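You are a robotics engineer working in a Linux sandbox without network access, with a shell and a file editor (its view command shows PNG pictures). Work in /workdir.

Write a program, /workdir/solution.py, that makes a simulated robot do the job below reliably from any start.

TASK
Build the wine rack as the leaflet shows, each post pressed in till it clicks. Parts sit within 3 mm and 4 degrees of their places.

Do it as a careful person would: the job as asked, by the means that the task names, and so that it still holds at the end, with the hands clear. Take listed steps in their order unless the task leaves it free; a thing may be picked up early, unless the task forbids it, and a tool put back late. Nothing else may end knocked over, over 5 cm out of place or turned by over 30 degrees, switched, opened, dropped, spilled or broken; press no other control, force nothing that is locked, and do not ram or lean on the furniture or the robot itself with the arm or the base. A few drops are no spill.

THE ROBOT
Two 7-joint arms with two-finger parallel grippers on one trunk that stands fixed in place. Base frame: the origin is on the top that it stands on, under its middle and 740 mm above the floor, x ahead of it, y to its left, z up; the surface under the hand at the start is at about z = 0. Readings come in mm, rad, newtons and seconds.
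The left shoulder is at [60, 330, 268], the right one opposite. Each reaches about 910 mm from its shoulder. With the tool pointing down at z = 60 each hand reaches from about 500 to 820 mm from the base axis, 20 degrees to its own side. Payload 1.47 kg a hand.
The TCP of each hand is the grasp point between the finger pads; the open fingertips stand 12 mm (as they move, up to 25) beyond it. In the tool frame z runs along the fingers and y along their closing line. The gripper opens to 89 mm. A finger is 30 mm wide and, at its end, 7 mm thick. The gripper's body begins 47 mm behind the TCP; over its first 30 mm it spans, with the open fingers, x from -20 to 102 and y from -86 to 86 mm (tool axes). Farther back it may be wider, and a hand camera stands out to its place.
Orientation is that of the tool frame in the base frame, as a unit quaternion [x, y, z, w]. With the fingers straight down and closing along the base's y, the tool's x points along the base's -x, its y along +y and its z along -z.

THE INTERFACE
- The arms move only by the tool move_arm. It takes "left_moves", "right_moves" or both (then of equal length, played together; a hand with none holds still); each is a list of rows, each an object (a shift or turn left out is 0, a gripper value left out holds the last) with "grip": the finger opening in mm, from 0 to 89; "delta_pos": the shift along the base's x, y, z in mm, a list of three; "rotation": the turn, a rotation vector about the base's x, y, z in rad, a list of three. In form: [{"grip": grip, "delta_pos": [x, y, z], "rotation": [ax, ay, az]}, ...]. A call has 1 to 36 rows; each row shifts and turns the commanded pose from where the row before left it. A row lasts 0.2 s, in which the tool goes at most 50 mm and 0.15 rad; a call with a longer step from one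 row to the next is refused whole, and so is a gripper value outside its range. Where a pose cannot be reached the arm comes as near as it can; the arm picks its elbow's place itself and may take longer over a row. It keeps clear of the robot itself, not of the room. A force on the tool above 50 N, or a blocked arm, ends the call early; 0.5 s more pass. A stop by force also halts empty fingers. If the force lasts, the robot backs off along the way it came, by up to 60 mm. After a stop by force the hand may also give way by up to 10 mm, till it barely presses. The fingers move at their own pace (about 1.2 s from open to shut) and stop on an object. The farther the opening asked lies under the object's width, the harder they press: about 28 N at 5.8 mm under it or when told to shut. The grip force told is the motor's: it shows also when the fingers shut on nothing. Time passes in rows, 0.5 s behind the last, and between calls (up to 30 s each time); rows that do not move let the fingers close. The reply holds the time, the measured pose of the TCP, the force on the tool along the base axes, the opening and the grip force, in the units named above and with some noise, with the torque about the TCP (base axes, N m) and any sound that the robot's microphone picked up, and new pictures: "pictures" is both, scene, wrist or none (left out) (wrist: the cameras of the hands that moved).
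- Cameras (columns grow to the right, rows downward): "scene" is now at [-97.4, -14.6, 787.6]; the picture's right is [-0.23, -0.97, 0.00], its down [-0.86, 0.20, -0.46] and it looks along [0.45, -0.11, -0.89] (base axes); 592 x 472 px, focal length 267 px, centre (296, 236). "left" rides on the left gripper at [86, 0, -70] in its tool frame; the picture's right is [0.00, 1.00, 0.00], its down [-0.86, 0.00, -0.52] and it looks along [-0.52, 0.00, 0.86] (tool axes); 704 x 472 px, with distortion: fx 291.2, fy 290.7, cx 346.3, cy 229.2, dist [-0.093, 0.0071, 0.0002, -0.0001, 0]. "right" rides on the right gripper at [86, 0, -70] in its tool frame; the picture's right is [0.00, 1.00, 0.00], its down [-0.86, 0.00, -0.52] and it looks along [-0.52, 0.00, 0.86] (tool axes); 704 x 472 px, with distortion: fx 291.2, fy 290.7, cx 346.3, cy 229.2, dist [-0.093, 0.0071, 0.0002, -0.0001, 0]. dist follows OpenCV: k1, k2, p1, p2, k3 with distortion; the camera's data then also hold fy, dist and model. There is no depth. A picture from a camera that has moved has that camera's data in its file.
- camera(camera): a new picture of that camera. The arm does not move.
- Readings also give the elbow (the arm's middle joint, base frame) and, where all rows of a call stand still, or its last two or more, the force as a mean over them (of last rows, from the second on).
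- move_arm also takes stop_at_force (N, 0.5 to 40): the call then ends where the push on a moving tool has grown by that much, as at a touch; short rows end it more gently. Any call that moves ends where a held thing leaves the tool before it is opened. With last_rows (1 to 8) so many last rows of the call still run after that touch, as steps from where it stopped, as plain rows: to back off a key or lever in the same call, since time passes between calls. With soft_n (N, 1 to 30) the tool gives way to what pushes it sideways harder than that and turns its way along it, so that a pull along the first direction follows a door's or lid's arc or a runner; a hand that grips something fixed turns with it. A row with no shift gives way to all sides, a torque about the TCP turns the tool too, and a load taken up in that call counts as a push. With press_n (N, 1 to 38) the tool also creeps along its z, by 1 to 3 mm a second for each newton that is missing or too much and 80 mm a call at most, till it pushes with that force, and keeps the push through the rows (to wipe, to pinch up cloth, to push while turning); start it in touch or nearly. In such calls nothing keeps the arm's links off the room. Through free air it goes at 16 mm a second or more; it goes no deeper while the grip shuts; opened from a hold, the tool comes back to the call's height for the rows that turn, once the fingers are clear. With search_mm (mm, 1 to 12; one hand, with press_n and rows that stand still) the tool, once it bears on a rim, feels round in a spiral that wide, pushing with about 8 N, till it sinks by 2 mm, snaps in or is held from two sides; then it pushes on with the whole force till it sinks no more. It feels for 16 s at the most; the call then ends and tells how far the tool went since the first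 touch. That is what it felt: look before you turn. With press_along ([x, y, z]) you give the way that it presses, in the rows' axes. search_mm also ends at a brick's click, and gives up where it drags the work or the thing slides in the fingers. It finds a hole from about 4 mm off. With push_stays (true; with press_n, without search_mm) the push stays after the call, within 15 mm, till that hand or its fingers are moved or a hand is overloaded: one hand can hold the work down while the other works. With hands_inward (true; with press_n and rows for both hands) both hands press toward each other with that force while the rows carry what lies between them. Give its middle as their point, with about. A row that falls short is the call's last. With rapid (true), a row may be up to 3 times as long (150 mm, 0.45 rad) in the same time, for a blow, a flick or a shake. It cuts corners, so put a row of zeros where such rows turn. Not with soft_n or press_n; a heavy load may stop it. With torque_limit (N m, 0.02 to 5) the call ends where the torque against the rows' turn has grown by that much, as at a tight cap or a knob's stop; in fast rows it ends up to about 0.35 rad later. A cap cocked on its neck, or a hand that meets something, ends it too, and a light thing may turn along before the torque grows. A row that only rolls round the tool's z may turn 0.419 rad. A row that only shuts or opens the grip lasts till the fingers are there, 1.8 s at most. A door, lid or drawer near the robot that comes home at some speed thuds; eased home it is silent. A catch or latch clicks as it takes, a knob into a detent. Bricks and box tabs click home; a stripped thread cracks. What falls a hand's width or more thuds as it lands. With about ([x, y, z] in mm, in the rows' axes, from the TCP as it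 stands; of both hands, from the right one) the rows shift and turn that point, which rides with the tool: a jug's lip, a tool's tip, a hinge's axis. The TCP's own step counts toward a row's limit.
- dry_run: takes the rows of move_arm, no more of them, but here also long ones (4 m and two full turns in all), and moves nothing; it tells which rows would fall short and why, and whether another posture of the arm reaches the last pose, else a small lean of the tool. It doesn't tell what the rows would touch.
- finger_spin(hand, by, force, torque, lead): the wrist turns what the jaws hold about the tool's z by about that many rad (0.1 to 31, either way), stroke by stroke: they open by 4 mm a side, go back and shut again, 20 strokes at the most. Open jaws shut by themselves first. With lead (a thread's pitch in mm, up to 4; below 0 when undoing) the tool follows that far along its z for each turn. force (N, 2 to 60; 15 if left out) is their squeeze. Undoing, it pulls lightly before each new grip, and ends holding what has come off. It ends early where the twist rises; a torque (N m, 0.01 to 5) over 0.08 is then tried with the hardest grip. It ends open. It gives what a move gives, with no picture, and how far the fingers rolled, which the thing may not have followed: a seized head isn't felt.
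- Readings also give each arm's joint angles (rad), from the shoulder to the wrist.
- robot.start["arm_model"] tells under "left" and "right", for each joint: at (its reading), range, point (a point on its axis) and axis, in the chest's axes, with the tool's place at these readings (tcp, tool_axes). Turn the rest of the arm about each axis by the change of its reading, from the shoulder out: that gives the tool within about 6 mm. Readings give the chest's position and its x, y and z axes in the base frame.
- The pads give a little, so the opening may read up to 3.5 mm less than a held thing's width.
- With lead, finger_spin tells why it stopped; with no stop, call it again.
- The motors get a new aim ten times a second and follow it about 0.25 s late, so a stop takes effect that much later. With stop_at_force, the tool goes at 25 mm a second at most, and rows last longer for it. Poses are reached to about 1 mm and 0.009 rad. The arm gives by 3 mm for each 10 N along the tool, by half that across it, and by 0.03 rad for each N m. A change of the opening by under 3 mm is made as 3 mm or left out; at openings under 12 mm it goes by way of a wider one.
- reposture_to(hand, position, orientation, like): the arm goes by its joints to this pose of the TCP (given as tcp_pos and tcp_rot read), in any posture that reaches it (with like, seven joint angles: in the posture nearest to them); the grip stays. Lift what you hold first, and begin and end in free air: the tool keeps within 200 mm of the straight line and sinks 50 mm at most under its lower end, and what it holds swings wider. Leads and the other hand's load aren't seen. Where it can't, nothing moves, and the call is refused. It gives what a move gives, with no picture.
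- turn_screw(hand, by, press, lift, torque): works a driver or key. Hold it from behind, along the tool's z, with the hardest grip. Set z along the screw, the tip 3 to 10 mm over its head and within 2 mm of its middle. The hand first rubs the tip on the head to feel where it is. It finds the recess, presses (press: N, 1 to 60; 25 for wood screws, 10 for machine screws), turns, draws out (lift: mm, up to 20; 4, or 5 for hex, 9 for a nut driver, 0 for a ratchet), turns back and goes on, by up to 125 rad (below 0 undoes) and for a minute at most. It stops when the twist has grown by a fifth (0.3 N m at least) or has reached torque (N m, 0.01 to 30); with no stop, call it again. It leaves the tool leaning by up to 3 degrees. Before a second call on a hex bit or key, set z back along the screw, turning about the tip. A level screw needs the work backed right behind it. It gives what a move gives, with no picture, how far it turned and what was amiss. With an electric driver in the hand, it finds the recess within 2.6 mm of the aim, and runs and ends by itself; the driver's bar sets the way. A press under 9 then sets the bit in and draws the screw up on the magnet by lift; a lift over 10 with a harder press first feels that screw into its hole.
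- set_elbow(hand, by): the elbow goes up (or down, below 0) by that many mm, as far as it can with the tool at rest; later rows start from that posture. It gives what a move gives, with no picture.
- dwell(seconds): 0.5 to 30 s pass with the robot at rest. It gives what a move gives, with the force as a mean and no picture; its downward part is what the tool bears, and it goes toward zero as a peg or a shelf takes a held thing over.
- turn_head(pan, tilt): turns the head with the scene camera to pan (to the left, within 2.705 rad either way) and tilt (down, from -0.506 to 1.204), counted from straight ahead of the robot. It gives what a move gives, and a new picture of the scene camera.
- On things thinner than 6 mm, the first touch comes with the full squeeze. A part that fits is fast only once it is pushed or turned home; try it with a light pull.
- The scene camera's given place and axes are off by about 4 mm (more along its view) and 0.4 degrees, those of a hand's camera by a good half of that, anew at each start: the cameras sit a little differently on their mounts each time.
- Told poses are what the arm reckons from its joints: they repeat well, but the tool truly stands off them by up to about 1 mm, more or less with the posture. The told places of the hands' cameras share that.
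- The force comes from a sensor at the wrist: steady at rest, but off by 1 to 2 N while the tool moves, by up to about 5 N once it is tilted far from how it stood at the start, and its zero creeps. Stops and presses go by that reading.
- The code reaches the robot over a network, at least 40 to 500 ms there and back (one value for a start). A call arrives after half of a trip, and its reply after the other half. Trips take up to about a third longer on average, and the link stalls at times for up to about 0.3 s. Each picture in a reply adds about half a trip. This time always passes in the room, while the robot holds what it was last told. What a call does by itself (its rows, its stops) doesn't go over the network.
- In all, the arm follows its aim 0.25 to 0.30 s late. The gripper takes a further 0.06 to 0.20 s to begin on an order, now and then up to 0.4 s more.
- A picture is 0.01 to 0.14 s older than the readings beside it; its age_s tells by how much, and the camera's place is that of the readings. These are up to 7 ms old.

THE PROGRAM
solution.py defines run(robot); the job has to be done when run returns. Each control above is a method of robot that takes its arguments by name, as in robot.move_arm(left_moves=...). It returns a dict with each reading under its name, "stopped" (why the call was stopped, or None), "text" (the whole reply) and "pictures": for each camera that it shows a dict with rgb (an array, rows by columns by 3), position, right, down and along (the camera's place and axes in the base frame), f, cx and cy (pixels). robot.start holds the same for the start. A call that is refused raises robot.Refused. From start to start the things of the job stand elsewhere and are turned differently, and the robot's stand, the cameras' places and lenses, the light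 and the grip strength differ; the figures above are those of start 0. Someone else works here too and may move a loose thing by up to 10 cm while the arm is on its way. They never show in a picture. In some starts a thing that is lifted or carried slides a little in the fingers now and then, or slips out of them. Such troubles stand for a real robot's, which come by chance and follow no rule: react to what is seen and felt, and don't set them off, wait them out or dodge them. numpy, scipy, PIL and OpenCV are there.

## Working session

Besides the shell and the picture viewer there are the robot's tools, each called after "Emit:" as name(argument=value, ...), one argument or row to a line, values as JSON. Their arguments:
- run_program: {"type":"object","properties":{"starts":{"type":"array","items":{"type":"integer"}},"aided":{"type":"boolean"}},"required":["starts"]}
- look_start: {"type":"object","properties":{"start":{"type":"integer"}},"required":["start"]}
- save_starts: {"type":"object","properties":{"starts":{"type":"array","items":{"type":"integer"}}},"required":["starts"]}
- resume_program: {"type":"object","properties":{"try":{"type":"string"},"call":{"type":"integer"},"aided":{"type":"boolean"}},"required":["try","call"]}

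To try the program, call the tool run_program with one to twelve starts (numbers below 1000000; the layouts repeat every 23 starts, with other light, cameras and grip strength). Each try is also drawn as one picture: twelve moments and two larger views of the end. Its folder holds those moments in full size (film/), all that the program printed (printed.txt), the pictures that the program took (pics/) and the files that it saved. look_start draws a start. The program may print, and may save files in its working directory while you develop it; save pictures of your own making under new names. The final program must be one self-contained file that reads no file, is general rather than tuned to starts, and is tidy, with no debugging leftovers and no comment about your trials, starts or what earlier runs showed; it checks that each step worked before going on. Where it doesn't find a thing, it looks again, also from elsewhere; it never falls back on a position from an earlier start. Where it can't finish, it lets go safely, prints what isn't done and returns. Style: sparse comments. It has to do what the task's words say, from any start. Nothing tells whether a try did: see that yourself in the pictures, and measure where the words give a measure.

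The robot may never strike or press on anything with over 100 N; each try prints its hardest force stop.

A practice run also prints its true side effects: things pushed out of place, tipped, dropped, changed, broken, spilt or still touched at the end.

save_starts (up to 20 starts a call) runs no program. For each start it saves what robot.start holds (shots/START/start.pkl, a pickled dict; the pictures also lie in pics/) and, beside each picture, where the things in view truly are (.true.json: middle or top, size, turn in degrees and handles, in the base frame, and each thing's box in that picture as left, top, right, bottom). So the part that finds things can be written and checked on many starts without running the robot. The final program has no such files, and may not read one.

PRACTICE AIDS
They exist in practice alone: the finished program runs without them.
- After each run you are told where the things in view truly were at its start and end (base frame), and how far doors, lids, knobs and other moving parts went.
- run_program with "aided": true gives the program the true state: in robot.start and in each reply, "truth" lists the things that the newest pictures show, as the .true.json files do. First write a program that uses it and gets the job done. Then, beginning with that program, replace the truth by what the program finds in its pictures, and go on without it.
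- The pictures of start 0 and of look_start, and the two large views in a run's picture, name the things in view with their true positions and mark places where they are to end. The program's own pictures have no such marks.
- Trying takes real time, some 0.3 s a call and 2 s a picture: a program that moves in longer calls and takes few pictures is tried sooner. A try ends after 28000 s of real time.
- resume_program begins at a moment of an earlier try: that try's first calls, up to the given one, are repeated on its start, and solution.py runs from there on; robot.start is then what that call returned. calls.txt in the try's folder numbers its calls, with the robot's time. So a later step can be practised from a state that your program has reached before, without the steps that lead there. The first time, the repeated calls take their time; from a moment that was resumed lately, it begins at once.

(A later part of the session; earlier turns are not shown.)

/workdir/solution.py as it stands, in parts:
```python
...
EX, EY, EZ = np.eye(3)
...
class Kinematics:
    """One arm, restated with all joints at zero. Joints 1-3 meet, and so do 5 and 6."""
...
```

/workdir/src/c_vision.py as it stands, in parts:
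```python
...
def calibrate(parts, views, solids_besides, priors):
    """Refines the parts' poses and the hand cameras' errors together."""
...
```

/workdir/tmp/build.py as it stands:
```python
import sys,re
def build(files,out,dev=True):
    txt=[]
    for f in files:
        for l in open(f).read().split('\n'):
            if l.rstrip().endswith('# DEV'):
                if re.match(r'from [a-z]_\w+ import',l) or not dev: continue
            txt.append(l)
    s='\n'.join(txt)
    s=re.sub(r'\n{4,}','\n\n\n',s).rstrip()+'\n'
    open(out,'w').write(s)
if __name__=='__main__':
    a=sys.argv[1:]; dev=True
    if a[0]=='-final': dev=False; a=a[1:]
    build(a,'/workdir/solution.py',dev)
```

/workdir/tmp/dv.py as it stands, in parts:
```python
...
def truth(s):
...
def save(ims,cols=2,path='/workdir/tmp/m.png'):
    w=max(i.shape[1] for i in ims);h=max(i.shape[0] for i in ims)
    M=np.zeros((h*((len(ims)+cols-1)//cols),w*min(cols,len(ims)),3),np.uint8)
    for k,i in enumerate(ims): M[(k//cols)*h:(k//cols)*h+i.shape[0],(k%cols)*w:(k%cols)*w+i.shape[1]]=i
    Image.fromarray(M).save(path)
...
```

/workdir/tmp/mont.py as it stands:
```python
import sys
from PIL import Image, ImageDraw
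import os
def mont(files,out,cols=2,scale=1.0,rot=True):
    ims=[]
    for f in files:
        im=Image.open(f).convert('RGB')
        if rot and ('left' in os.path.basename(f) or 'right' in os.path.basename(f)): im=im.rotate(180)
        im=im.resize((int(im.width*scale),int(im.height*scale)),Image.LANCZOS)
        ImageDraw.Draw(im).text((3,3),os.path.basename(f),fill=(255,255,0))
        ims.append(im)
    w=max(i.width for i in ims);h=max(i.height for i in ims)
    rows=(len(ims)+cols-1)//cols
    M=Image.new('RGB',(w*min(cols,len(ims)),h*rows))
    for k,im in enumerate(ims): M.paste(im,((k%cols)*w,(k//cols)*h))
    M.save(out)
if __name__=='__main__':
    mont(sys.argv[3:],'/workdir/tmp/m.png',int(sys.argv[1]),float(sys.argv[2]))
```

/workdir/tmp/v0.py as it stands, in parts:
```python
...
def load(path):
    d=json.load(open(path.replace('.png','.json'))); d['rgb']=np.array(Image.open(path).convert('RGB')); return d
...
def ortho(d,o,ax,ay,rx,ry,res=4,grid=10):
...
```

```bash
cd /workdir/runs/006_start1; grep -v "^    want" printed.txt | sed -E 's/ \[-?[01]\.[0-9]+, -?[01]\.[0-9]+, -?[01]\.[0-9]+, -?[01]\.[0-9]+\] F/ F/; s/ M \[[^]]*\]//; s/ None//; s/\[\]//' | cut -c1-210 | sed -n '4,14p;19,62p'; grep -B3 -A1 REFUSED printed.txt | grep -E "want|REFUSED"
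```

```text
GO [414.2  73.2  31. ] left [414.1, 73.2, 30.9] F [-0.2, 0.0, 0.1] w 42.2 0.1 12.8 
grip left [413.9, 73.3, 31.0] F [-0.3, 0.4, 0.3] w 22.0 27.8 14.6 
GO [414.2  73.2  61. ] left [415.0, 73.1, 61.2] F [-0.3, 0.0, -1.1] w 22.0 27.9 16.4 
GO [414.2  73.2 220. ] left [414.2, 73.4, 220.4] F [-0.1, 0.4, -0.8] w 22.0 28.2 18.1 
REP [299.  84. 220.] left [298.8, 84.1, 220.0] F [-0.1, -0.1, -1.2] w 22.0 27.8 19.9 
GO [298.9  84.4  75. ] left [298.4, 85.3, 74.6] F [0.1, 0.1, -1.0] w 22.0 28.0 21.9 
GO [298.9  84.4  75. ] left [299.2, 84.5, 75.2] F [-0.3, 0.1, -1.0] w 22.0 28.4 23.0 
down left [299.4, 84.0, 52.8] F [-2.9, 2.1, 7.5] w 22.0 27.5 stopped in row 9 (left hand): the force on the tool changed by as much as was asked; the commanded pose now lies on the row's line, as far along as t
press left [299.5, 84.0, 52.7] F [-5.1, 5.1, 15.1] w 22.0 28.3 27.5 
grip left [299.3, 84.0, 52.6] F [0.0, 0.0, 0.4] w 42.6 0.1 29.6 
GO [298.9  84.4 220. ] left [298.7, 84.5, 215.5] F [-0.1, 0.2, -0.2] w 42.6 0.0 31.2 
grip right [241.8, -113.8, 30.8] F [-0.4, -0.2, 0.3] w 22.0 28.2 40.2 
GO [ 241.5 -114.2   61. ] right [241.5, -114.1, 61.3] F [-0.3, -0.2, -1.1] w 22.0 28.1 42.0 
GO [ 241.5 -114.2  220. ] right [240.9, -114.6, 219.9] F [-0.1, -0.3, -1.0] w 22.0 27.8 43.7 
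REFUSED right [169.  77. 220.] [ 0.115 -0.353  1.096  2.216  0.349  1.117  2.538] it found no way there; nothing moved
GO [169.1  76.9  75. ] right [169.0, 78.4, 74.3] F [-0.2, -0.5, -0.6] w 22.0 27.8 47.2 
GO [169.1  76.9  75. ] right [169.0, 76.7, 75.4] F [-0.2, -0.3, -0.9] w 22.0 27.8 48.2 
down right [169.2, 76.9, 52.7] F [0.0, 0.6, -0.3] w 22.0 28.3 stopped in row 9 (right hand): the force on the tool changed by as much as was asked; the commanded pose now lies on the row's line, as far along as
press right [169.3, 76.9, 52.6] F [-1.5, -3.7, 14.2] w 22.0 27.3 52.8 
grip right [169.2, 76.8, 52.6] F [-0.4, 0.3, 0.1] w 42.6 0.0 54.9 
GO [169.1  76.9 220. ] right [169.1, 76.5, 214.3] F [-0.1, -0.4, 0.3] w 42.6 0.0 56.5 
REP [ 300. -450.  300.] right [299.2, -451.1, 300.3] F [0.2, -0.1, -0.1] w 42.6 0.1 58.8 
REP [440. 435. 200.] left [440.4, 434.6, 199.9] F [0.0, -0.4, 0.4] w 42.6 0.0 60.5 
GO [439.8 434.6 130. ] left [439.2, 434.0, 129.7] F [-0.2, -0.3, 0.0] w 42.6 0.1 61.8 
GO [439.8 434.6  60. ] left [440.2, 435.5, 59.8] F [-0.1, -0.4, 0.1] w 42.6 0.1 63.4 
grip left [440.1, 435.4, 60.9] F [-0.1, -0.4, 0.2] w 22.0 27.4 64.9 
GO [439.8 434.6  90. ] left [439.8, 434.7, 89.5] F [-0.1, 0.1, 0.1] w 22.0 28.1 66.7 
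GO [439.8 434.6 220. ] left [439.6, 434.4, 220.1] F [-0.3, -0.1, -0.1] w 22.0 27.3 68.1 
REFUSED left [292. 194. 220.] [-1.087  0.59   2.041  2.279  2.583 -1.214  1.248] it found no way there; nothing moved
GO [292.4 194.3 120. ] left [337.5, 270.0, 151.4] F [-0.1, -0.1, 0.2] w 0.0 20.6 stopped in row 9 (left hand): the held thing left the tool; the commanded pose is now the measured one 70.6 ['heard: thud', 'stop
GO [292.4 194.3 120. ] left [292.5, 194.4, 120.0] F [-0.1, 0.2, -0.2] w 0.0 20.6 72.1 
step left [292.7, 194.5, 117.7] F [-0.2, 0.1, 0.1] w 0.0 20.6 73.5 
step left [292.7, 194.6, 115.8] F [-0.2, 0.0, 0.2] w 0.0 20.2 74.7 
step left [292.5, 194.7, 113.7] F [-0.2, -0.1, 0.0] w 0.0 20.5 76.0 
step left [292.8, 194.5, 111.8] F [-0.1, 0.0, 0.1] w 0.0 20.2 77.2 
step left [292.8, 194.5, 109.5] F [-0.3, 0.0, 0.1] w 0.0 20.0 78.4 
step left [292.7, 194.5, 107.6] F [-0.3, -0.2, 0.1] w 0.0 20.0 79.7 
step left [293.0, 194.4, 105.6] F [-0.3, -0.3, 0.1] w 0.0 20.2 80.9 
step left [292.7, 194.5, 104.6] F [0.0, -0.2, 0.1] w 0.0 20.9 82.2 
step left [292.9, 194.3, 102.2] F [-0.1, -0.2, 0.0] w 0.0 20.2 83.4 
step left [292.7, 194.4, 100.2] F [-0.1, 0.1, 0.0] w 0.0 19.9 84.6 
step left [292.9, 194.4, 98.2] F [-0.2, 0.0, 0.0] w 0.0 20.3 85.9 
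step left [292.9, 194.5, 96.2] F [-0.3, 0.1, 0.1] w 0.0 20.4 87.1 
grip left [292.9, 194.5, 96.2] F [0.0, 0.1, 0.1] w 41.0 0.1 88.7 
GO [292.4 194.3 220. ] left [292.1, 194.9, 219.9] F [-0.1, -0.1, 0.0] w 41.0 0.0 90.2 
REP [375. 435. 200.] left [374.4, 433.5, 200.3] F [-0.3, 0.0, 0.1] w 41.0 0.0 92.6 
GO [374.8 434.6 130. ] left [375.7, 435.7, 129.3] F [-0.1, 0.3, 0.1] w 41.0 0.1 94.7 
GO [374.8 434.6  60. ] left [375.0, 435.0, 60.4] F [-0.2, -0.3, -0.1] w 41.0 0.1 96.3 
grip left [374.9, 435.0, 60.4] F [-0.2, -0.3, 0.1] w 22.0 28.1 98.0 
GO [374.8 434.6  90. ] left [374.9, 434.3, 89.9] F [-0.1, -0.1, 0.0] w 22.0 28.0 99.7 
GO [374.8 434.6 220. ] left [374.2, 434.5, 220.1] F [-0.1, 0.1, -0.2] w 22.0 27.9 101.2 
REP [305. -25. 220.] left [305.5, -25.0, 219.9] F [-0.1, 0.1, -0.1] w 22.0 28.0 107.3 
GO [305.3 -25.4 120. ] left [305.1, -25.4, 119.9] F [-0.2, -0.1, -0.1] w 22.0 28.6 109.0 
GO [305.3 -25.4 120. ] left [305.1, -25.6, 120.1] F [-0.2, 0.0, -0.2] w 22.0 27.8 110.0 
down left [305.3, -25.4, 101.6] F [-0.1, -0.1, 0.5] w 22.0 27.9 stopped in row 8 (left hand): the force on the tool changed by as much as was asked; the commanded pose now lies on the row's line, as far along a
REFUSED right [169.  77. 220.] [ 0.115 -0.353  1.096  2.216  0.349  1.117  2.538] it found no way there; nothing moved
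REFUSED left [292. 194. 220.] [-1.087  0.59   2.041  2.279  2.583 -1.214  1.248] it found no way there; nothing moved
REFUSED left [161. 187. 220.] [-0.237 -0.776  0.68   2.57  -2.661 -1.26   0.129] it found no way there; nothing moved
REFUSED left [173. -33. 220.] [ 1.676 -0.311 -0.377  2.36  -0.128  1.075 -1.764] it found no way there; nothing moved
```

```bash
cd /workdir/runs/006_start1; grep -v "^    want" printed.txt | sed -n '62,68p' | cut -c1-520;  grep -E "^down" printed.txt | head -2 | cut -c100-700; grep -E "want|REFUSED" printed.txt | sed 's/.*got//'; ls pics/*.png | sed 's/pics.//' | tr '\n' ' '
```

```text
down left [305.3, -25.4, 101.6] [0.0, 1.0, 0.0, 0.0] F [-0.1, -0.1, 0.5] M [0.01, -0.01, 0.0] w 22.0 27.9 stopped in row 8 (left hand): the force on the tool changed by as much as was asked; the commanded pose now lies on the row's line, as far along as the tool got 112.4 ["stopped in row 8 (left hand): the force on the tool changed by as much as was asked; the commanded pose now lies on the row's line, as far along as the tool got"]
press20 left [305.8, -25.7, 100.2] [-0.001, 1.0, 0.001, 0.001] F [-4.1, 8.7, 20.7] M [0.27, 0.08, -0.01] w 22.0 27.7 None 114.6 ['heard: snap']
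press35 left [307.3, -25.7, 91.1] [-0.001, 1.0, 0.001, 0.0] F [-6.8, 14.5, 34.1] M [0.38, 0.16, -0.02] w 22.0 28.0 None 116.9 []
grip left [307.3, -25.5, 91.5] [0.0, 1.0, -0.001, 0.001] F [-0.5, 0.4, 0.9] M [-0.03, -0.07, 0.0] w 41.4 0.1 None 119.4 []
GO [305.3 -25.4 220. ] left [303.0, -25.2, 204.7] [-0.001, 1.0, 0.001, 0.0] F [0.0, 0.2, 0.2] M [-0.02, 0.0, 0.0] w 41.4 0.0 None 121.0 []
REP [310. 435. 200.] left [309.5, 435.6, 200.2] [0.001, 1.0, 0.002, 0.001] F [-0.3, 0.1, 0.1] M [0.0, -0.07, 0.0] w 41.4 0.1 None 124.8 []
GO [309.8 434.6 130. ] left [309.8, 433.8, 130.2] [0.0, 1.0, -0.001, -0.001] F [0.0, -0.1, 0.0] M [0.02, 0.01, 0.0] w 41.4 0.1 None 126.1 []
] w 22.0 27.5 stopped in row 9 (left hand): the force on the tool changed by as much as was asked; the commanded pose now lies on the row's line, as far along as the tool got 25.7 ["stopped in row 9 (left hand): the force on the tool changed by as much as was asked; the commanded pose now lies on the row's line, as far along as the tool got"]
 w 22.0 28.3 stopped in row 9 (right hand): the force on the tool changed by as much as was asked; the commanded pose now lies on the row's line, as far along as the tool got 51.0 ["stopped in row 9 (right hand): the force on the tool changed by as much as was asked; the commanded pose now lies on the row's line, as far along as the tool got"]
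 [ 1.297  0.508 -2.187  2.077 -2.728 -1.388 -1.028] 2.0
 [-0.218 -0.108  0.824  2.206  0.091  1.012  1.682] 2.9
 [ 0.428 -0.45   0.335  2.473  0.162  1.105  2.29 ] 1.5
 [-0.728 -0.754  0.187  2.452  0.127  1.436  2.538] 1.1
 [ 2.407  0.572 -1.934  2.278 -2.553 -1.157  0.162] 1.2
REFUSED right [169.  77. 220.] [ 0.115 -0.353  1.096  2.216  0.349  1.117  2.538] it found no way there; nothing moved
 [ 1.3    0.497 -2.187  2.075 -2.735 -1.386 -1.028] 1.2
 [-1.332 -0.412  0.983  2.342  0.389  1.066  2.56 ] 0.9
REFUSED left [292. 194. 220.] [-1.087  0.59   2.041  2.279  2.583 -1.214  1.248] it found no way there; nothing moved
 [-0.984 -0.543  0.607  2.538  0.339  1.091  2.534] 1.3
 [ 1.443 -0.129 -0.461  2.192 -0.066  1.066 -2.124] 5.5
 [ 1.213  0.559 -1.995  2.311 -2.583 -1.143 -1.1  ] 2.1
REFUSED left [161. 187. 220.] [-0.237 -0.776  0.68   2.57  -2.661 -1.26   0.129] it found no way there; nothing moved
 [ 1.285  0.702 -2.271  2.513 -2.574 -1.189 -1.353] 1.1
REFUSED left [173. -33. 220.] [ 1.676 -0.311 -0.377  2.36  -0.128  1.075 -1.764] it found no way there; nothing moved
000_left.png 000_right.png 000_scene.png 007_left.png 011_left.png 016_left.png 023_left.png 030_right.png 034_right.png 038_right.png 045_right.png 052_left.png 056_left.png 060_left.png 076_left.png 079_left.png 086_left.png 089_left.png 094_left.png 099_left.png 103_left.png 109_left.png 112_left.png 117_left.png 121_left.png 124_left.png 130_left.png 133_left.png 137_left.png 141_left.png 144_left.png 
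```

```bash
cd /workdir/runs/006_start1/pics; python3 /workdir/tmp/mont.py 2 1 016_left.png 038_right.png 094_left.png 099_left.png 060_left.png 144_left.png
```

```text
(no output)
```

View /workdir/tmp/m.png

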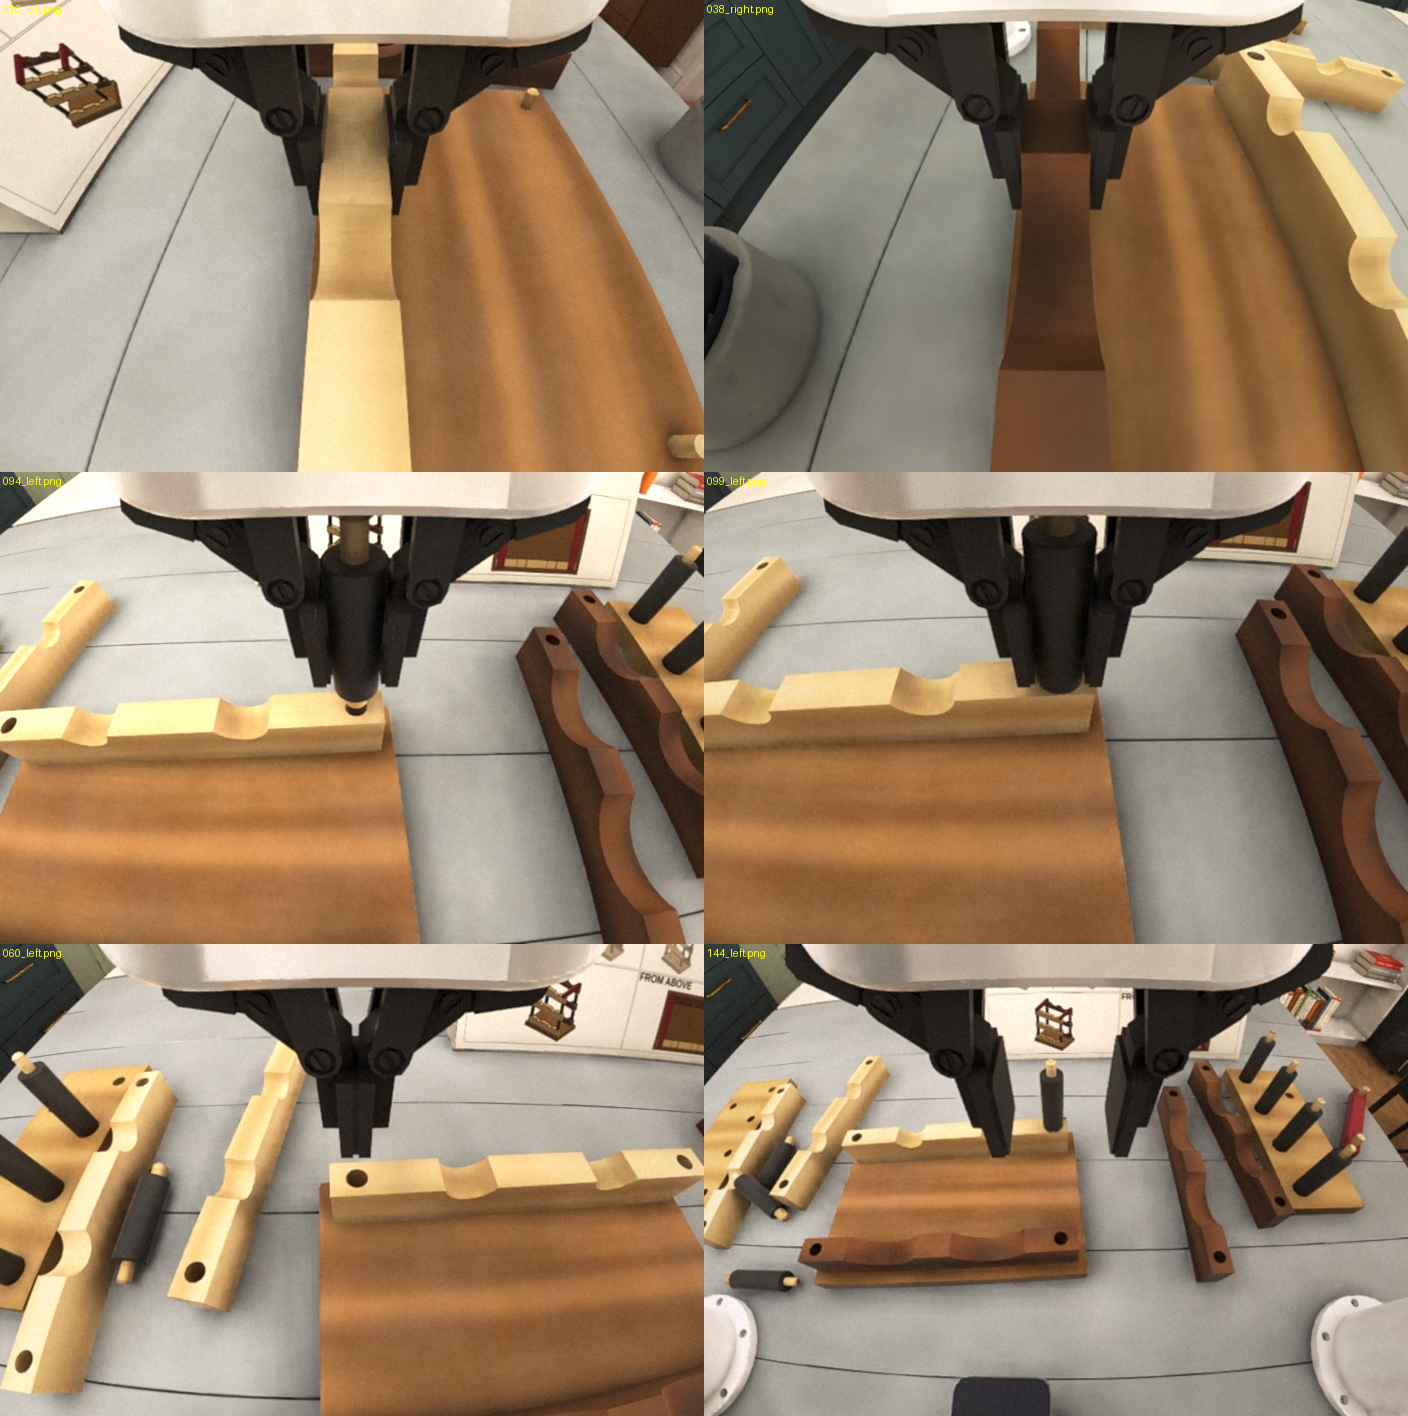

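```bash
cd /workdir
cat > tmp/a.py <<'E'
from dv import *
import v0
L,V,pp=pickle.load(open('/workdir/tmp/cal5.pkl','rb'))
P='/workdir/runs/004_start1/pics/'
out=[]
def o(v,c,a,b,rx,ry,res,grid):
    T=v.pose; d=dict(position=T[:3,3],right=T[:3,0],down=T[:3,1],along=T[:3,2],f=v.focal[0],fy=v.focal[1],cx=v.centre[0],cy=v.centre[1],dist=v.dist,rgb=np.clip(v.image,0,255).astype(np.uint8))
    return v0.ortho(d,c,a,b,rx,ry,res,grid)
for i in (3,1): out.append(o(V[i],[0,0,0],EX,EY,(-140,140),(-120,120),2,20))
out.append(o(V[1],[0,60,0],EX,EZ,(-160,140),(-20,220),2,20))
d=v0.load('/workdir/shots/1/pics/000_right.png')
out.append(v0.ortho(d,[0,0,0],EX,EY,(400,900),(-520,100),.8,50))
d=v0.load('/workdir/runs/005_start1/pics/093_scene.png')
out.append(v0.ortho(d,[0,0,0],EX,EY,(-200,1000),(-700,800),.33,100))
out.append(cv2.resize(np.clip(V[1].image,0,255).astype(np.uint8)[::-1,::-1],None,fx=.85,fy=.85))
save(out,3)
E
cd tmp; python3 a.py
```

```text
(no output)
```

View /workdir/tmp/m.png

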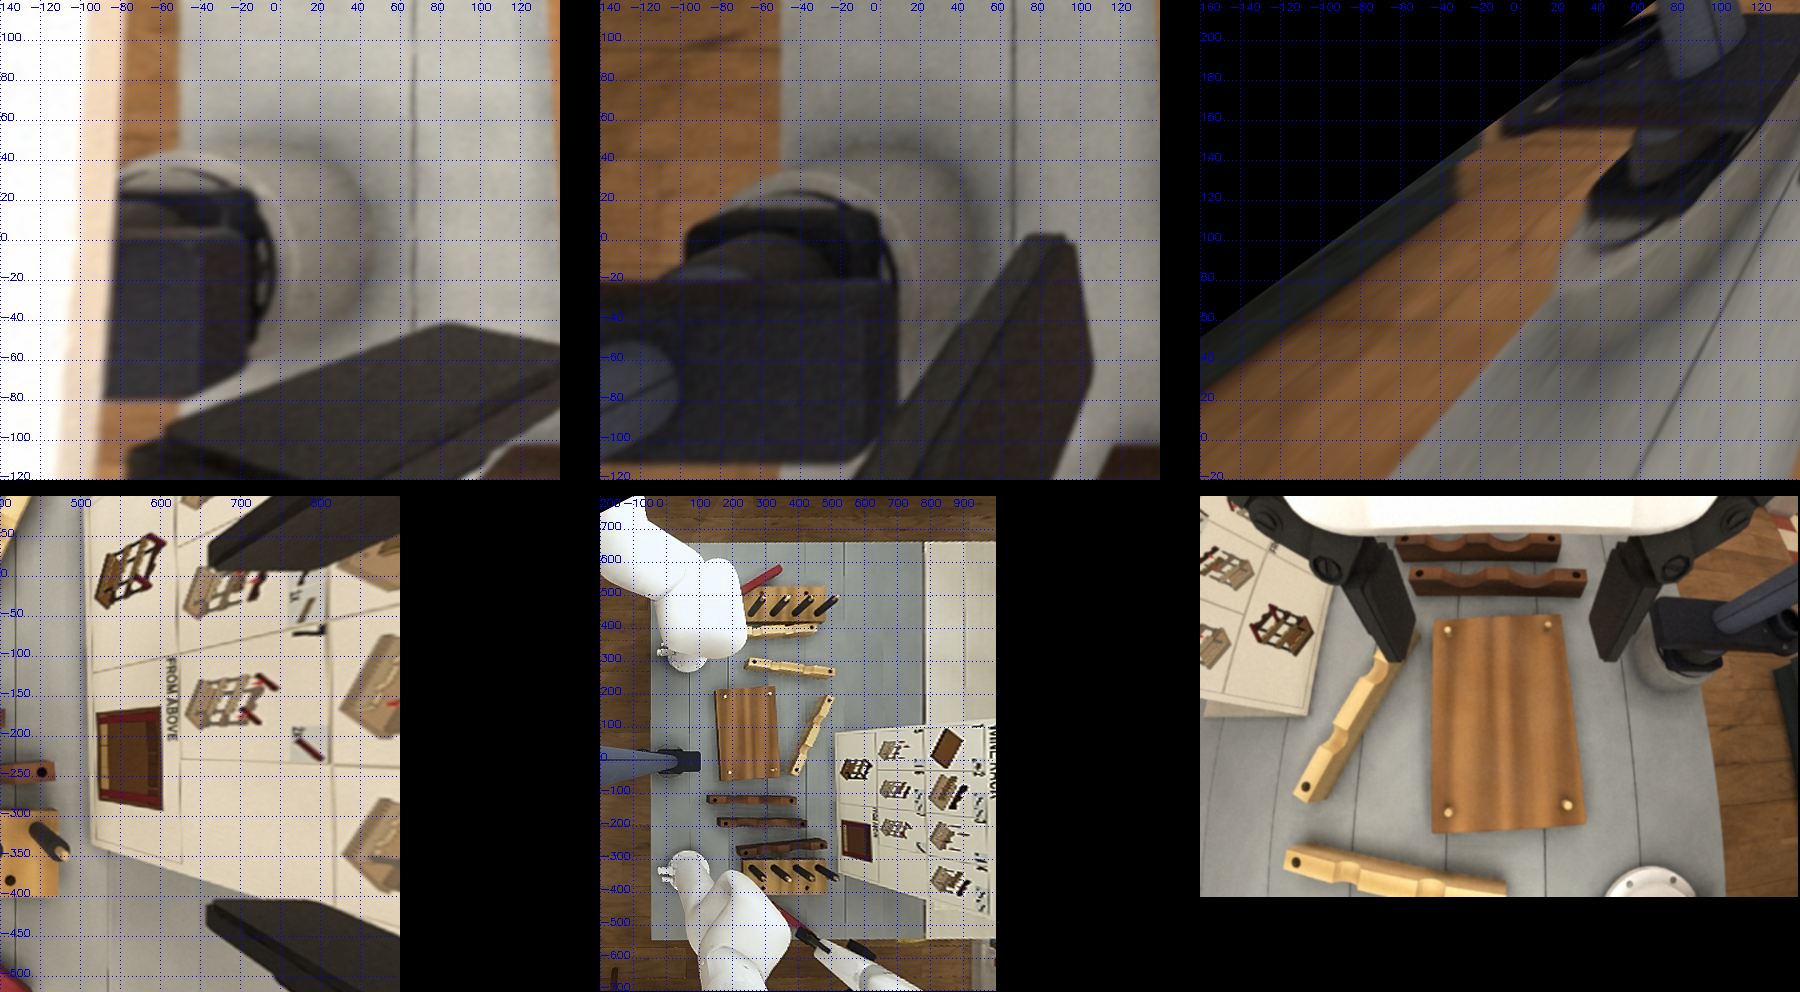

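```bash
cd /workdir && cat src/a_geom.py src/b_shapes.py
```

```text
"""Builds the wine rack: base, then rails and posts tier by tier, then the two top bars."""
import itertools
import math

import cv2
import numpy as np
from scipy.spatial.transform import Rotation

HANDS = ("left", "right")
EX, EY, EZ = np.eye(3)


# ---------------------------------------------------------------- rigid frames

def unit(v):
    v = np.asarray(v, float)
    return v / np.maximum(np.linalg.norm(v, axis=-1, keepdims=True), 1e-12)


def frame(pos=(0, 0, 0), rot=None):
    T = np.eye(4)
    T[:3, 3] = pos
    if rot is not None:
        T[:3, :3] = rot
    return T


def rotvec(v):
    return Rotation.from_rotvec(v).as_matrix()


def turn(axis, angle):
    return frame(rot=rotvec(np.asarray(axis, float) * angle))


def inverse(T):
    out = np.zeros_like(T)
    out[..., :3, :3] = np.swapaxes(T[..., :3, :3], -1, -2)
    out[..., :3, 3] = -np.einsum("...ij,...j->...i", out[..., :3, :3], T[..., :3, 3])
    out[..., 3, 3] = 1
    return out


def apply(T, points):
    return np.asarray(points, float) @ T[:3, :3].T + T[:3, 3]


def shifted(T, by):
    return frame(T[:3, 3] + by, T[:3, :3])


def step_between(A, B):
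    """Shift and rotation vector (base axes) that lead from A to B."""
    return B[:3, 3] - A[:3, 3], Rotation.from_matrix(B[:3, :3] @ A[:3, :3].T).as_rotvec()


def gap_between(A, B):
    shift, spin = step_between(A, B)
    return np.linalg.norm(shift), np.linalg.norm(spin)


def blend(A, B, t):
    shift, spin = step_between(A, B)
    return frame(A[:3, 3] + t * shift, rotvec(t * spin) @ A[:3, :3])


def tool_down(pos, yaw, lean=0.0):
    """Fingers down, the camera looking toward `yaw`; `lean` tips the view down."""
    return frame(pos, rotvec(EZ * yaw) @ rotvec(EY * lean) @ np.diag([-1.0, 1.0, -1.0]))


def heading(T):
    return math.atan2(T[1, 0], T[0, 0])
from a_geom import *  # DEV


# ---------------------------------------------------------------- shapes (mm)

PEG_X, PEG_Y, PEG_LENGTH = 110.0, 65.0, 14.0
THIN_PEG, THICK_PEG, HOLE_R = 4.3, 5.7, 5.85
BOARD, RAIL_HEIGHT, POST_BODY, WIDTH = 22.0, 36.0, 66.0, 22.0
TIER = RAIL_HEIGHT + POST_BODY
HOLDER_SOCKETS = (-97.5, -32.5, 32.5, 97.5)
SIGNS = (-1, 1)


def box(centre, half, rot=np.eye(3), round_=False):
    """A solid as rows: centre, three axes, half sizes, and a flag for a cylinder along z."""
    return np.vstack([centre, np.asarray(rot).T, half, [round_, 0, 0]]).astype(float)


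def span(x, y, z):
    low, high = np.sort([x, y, z]).T
    return box((low + high) / 2, (high - low) / 2)


def placed(T, solids):
    """Solids (n, 6, 3) carried by one frame or by a stack of frames."""
    out = np.broadcast_to(solids, T.shape[:-2] + solids.shape).copy()
    out[..., :4, :] = solids[:, :4] @ np.swapaxes(T[..., None, :3, :3], -1, -2)
    out[..., 0, :] += T[..., None, :3, 3]
    return out


def grown(solids, by):
    out = solids.copy()
    out[..., 4, :] += by
    return out


def lowest(solids):
    return solids[..., 0, 2] - (np.abs(solids[..., 1:4, 2]) * solids[..., 4, :]).sum(-1)


def highest(solids):
    return 2 * solids[..., 0, 2] - lowest(solids)


class Shape:
    """Sharp edges, round sides, points on the faces and solids of a part, about its own middle."""

    def __init__(self, colour):
        self.colour = colour
        self.edges, self.sides, self.skin, self.solids = [], [], [], []

    def edge(self, points, tangents, face_a, face_b, weight):
        rows = np.broadcast_arrays(points, tangents, face_a, face_b, np.full(3, float(weight)))
        self.edges.append(np.stack(rows, 1))

    def line(self, a, b, face_a, face_b, weight=1.0, step=5.0):
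        a, b = np.array(a, float), np.array(b, float)
        count = max(1, round((np.linalg.norm(b - a) - 3) / step))
        t = (np.arange(count)[:, None] + 0.5) / count
        self.edge(a + t * (b - a), unit(b - a), face_a, face_b, weight)

    def ring(self, centre, radius, up, outward, weight=1.0, count=16):
        angle = np.arange(count) * 2 * np.pi / count
        radial = np.stack([np.cos(angle), np.sin(angle), 0 * angle], 1)
        self.edge(centre + radius * radial, np.cross(EZ, radial), up * EZ, outward * radial, weight)

    def rod(self, x, y, z, radius, weight=1.0, step=3.0):
        self.solids.append(box([x, y, np.mean(z)], [radius, radius, abs(z[1] - z[0]) / 2], round_=True))
        self.sides += [[x, y, h, radius, weight] for h in np.arange(min(z) + 2, max(z) - 1.9, step)]

    def peg(self, x, y, foot, up, radius):
        self.rod(x, y, (foot, foot + up * (PEG_LENGTH - 0.5)), radius, 1.5, 2.0)
        self.ring([x, y, foot + up * (PEG_LENGTH - 1.2)], radius - 0.1, up, 1)

    def slab(self, x, y, z, weight=1.0, step=5.0, skip=()):
        limits = np.array([x, y, z], float)
        for along in range(3):
            i, j = [k for k in range(3) if k != along]
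            for si, sj in itertools.product((0, 1), repeat=2):
                if (along, sj) in skip:
                    continue
                ends = np.zeros((2, 3))
                ends[:, along], ends[:, i], ends[:, j] = limits[along], limits[i, si], limits[j, sj]
                self.line(*ends, SIGNS[si] * np.eye(3)[i], SIGNS[sj] * np.eye(3)[j], weight, step)
        self.solids.append(span(x, y, z))

    def paint(self, xs, ys, zs, normal):
        self.skin += [[point, normal] for point in itertools.product(xs, ys, zs)]

    def finish(self):
        self.edges = np.concatenate(self.edges)
        self.sides = np.array(self.sides, float).reshape(-1, 5)
        self.skin, self.solids = np.array(self.skin, float), np.array(self.solids)
        low = (self.solids[:, 0] - self.solids[:, 4]).min(0)
        high = (self.solids[:, 0] + self.solids[:, 4]).max(0)
        self.half = (high - low) / 2
        return self


def base_shape():
    shape = Shape("base")
    shape.slab((-134.6, 134.6), (-87.6, 87.6), (-17.6, 3.2), 0.5, 7.0)
    for sx, sy in itertools.product(SIGNS, SIGNS):
        shape.peg(sx * PEG_X, sy * PEG_Y, 4, 1, THIN_PEG)
    shape.paint(np.linspace(-125, 125, 9), np.linspace(-78, 78, 6), [4], EZ)
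    return shape.finish()


def rail_shape(colour, notch, depth, middle=47.0):
    shape, top, side = Shape(colour), RAIL_HEIGHT / 2, WIDTH / 2
    shape.slab((-125, 125), (-side, side), (-top, top), skip=[(0, 1)])
    shape.solids = [span((-125, 125), (-side, side), (-top, top - depth))]
    inner, outer = middle - notch, middle + notch
    for x in ((-125, -outer), (-inner, inner), (outer, 125)):
        shape.solids.append(span(x, (-side, side), (top - depth - 2, top)))
        for s in SIGNS:
            shape.line([x[0], s * side, top], [x[1], s * side, top], s * EY, EZ)
    radius = (notch ** 2 + depth ** 2) / (2 * depth)
    opening = math.asin(notch / radius)
    angle = np.linspace(-0.85, 0.85, round(notch / 2))[:, None] * opening
    inward = -np.sin(angle) * EX + np.cos(angle) * EZ
    for s, t in itertools.product(SIGNS, SIGNS):
        x = s * middle + t * notch
        wall = -t * math.sin(opening) * EX + math.cos(opening) * EZ
        shape.line([x, -side, top], [x, side, top], wall, EZ, step=2.5)
        centre = np.array([s * middle, t * side, top - depth + radius])
        shape.edge(centre - radius * inward, np.cross(inward, EY), t * EY, inward, 1.0)
        shape.ring([s * PEG_X, 0, t * top], HOLE_R, t, -1, 1.5, 20)
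    xs = np.linspace(-120, 120, 25)
    shape.paint([-120, -95, -85, -8, 0, 8, 85, 95, 120], [-5, 5], [top], EZ)
    shape.paint(xs[np.abs(np.abs(xs) - PEG_X) > 8], [0], [-top], -EZ)
    for s in SIGNS:
        shape.paint(xs, [s * side], [-4], s * EY)
    return shape.finish()


def post_shape():
    shape = Shape("black")
    shape.rod(0, 0, (-POST_BODY / 2, POST_BODY / 2), WIDTH / 2 - 0.2)
    for s in SIGNS:
        shape.ring([0, 0, s * (POST_BODY / 2 - 0.4)], WIDTH / 2 - 0.3, s, 1, 1.0, 24)
        shape.peg(0, 0, s * POST_BODY / 2, s, THIN_PEG if s > 0 else THICK_PEG)
    for angle in np.arange(8) * np.pi / 4:
        out = np.array([math.cos(angle), math.sin(angle), 0])
        shape.paint([out[0] * 10], [out[1] * 10], np.linspace(-26, 26, 7), out)
    return shape.finish()


def bar_shape():
    shape, side = Shape("red"), WIDTH / 2
    shape.slab((-79.6, 79.6), (-side + 0.4, side - 0.4), (-1.4, 15.4), step=4.0)
    xs = np.linspace(-50, 50, 11)
    for s in SIGNS:
        shape.peg(s * PEG_Y, 0, -2, -1, THICK_PEG)
        shape.paint(xs, [s * side], [7], s * EY)
        shape.paint(xs, [-5, 5], [7 + 9 * s], s * EZ)
    return shape.finish()


def holder_shape():
    """The block that the posts come in; its x axis runs under their row."""
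    shape = Shape("ochre")
    shape.slab((-122.5, 122.5), (-24, 80), (-9, 9), 0.6, 7.0)
    for s in SIGNS:
        shape.ring([s * PEG_Y, 60, 9], 6.5, 1, -1)
    shape.paint(np.linspace(-115, 115, 11), [22, 40, 70], [9], EZ)
    return shape.finish()


SHAPES = {"base": base_shape(), "neck rail": rail_shape("pine", 15.1, 10.8),
          "bottle rail": rail_shape("walnut", 32.0, 16.0), "post": post_shape(),
          "top bar": bar_shape(), "holder": holder_shape()}


def fingertip(opening):
    """How far the fingertips stand beyond the TCP."""
    return math.sqrt(55.0 ** 2 - (opening / 2 - 9) ** 2) - 30


def gripper_solids(opening):
    """Fingers first (six solids), then the body, the camera and the wrist."""
    tip, inside = fingertip(opening), opening / 2
    knuckle = np.array([np.interp(opening, [22, 40, 60, 89], v) for v in ([55, 64, 73, 81], [-44, -50, -58, -69])])
    root = np.array([inside + 10, tip - 46])
    along = unit(knuckle - root)
    solids = []
    for s in SIGNS:
        solids.append(span((-15.5, 15.5), (s * inside, s * (inside + 7.5)), (tip - 10, tip)))
        solids.append(span((-15.5, 15.5), (s * inside, s * (inside + 13)), (tip - 42, tip - 10)))
        solids.append(span((-17, 17), (s * inside, s * (inside + 16)), (-60, tip - 42)))
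    for s in SIGNS:
        middle = (root + knuckle) / 2
        rot = np.array([[1, 0, 0], [0, s * along[0], -along[1]], [0, along[1], s * along[0]]])
        solids.append(box([0, s * middle[0], middle[1]], [10, np.linalg.norm(knuckle - root) / 2 + 5, 8], rot))
        solids.append(span((-8, 8), (s * 45, s * (knuckle[0] + 7)), (-92, knuckle[1])))
    solids += [span((-24, 31), (-52, 52), (-80, -47)), span((-36, 38), (-52, 52), (-160, -80)),
               span((38, 80), (-6, 6), (-125, -88)), span((72, 114), (-16, 16), (-100, -54)),
               span((-42, 42), (-42, 42), (-215, -160))]
    return np.array(solids)


class Part:
    def __init__(self, kind, pose):
        self.kind, self.shape, self.pose = kind, SHAPES[kind], pose

    @property
    def solids(self):
        return placed(self.pose, self.shape.solids)

    @property
    def position(self):
        return self.pose[:3, 3]
```

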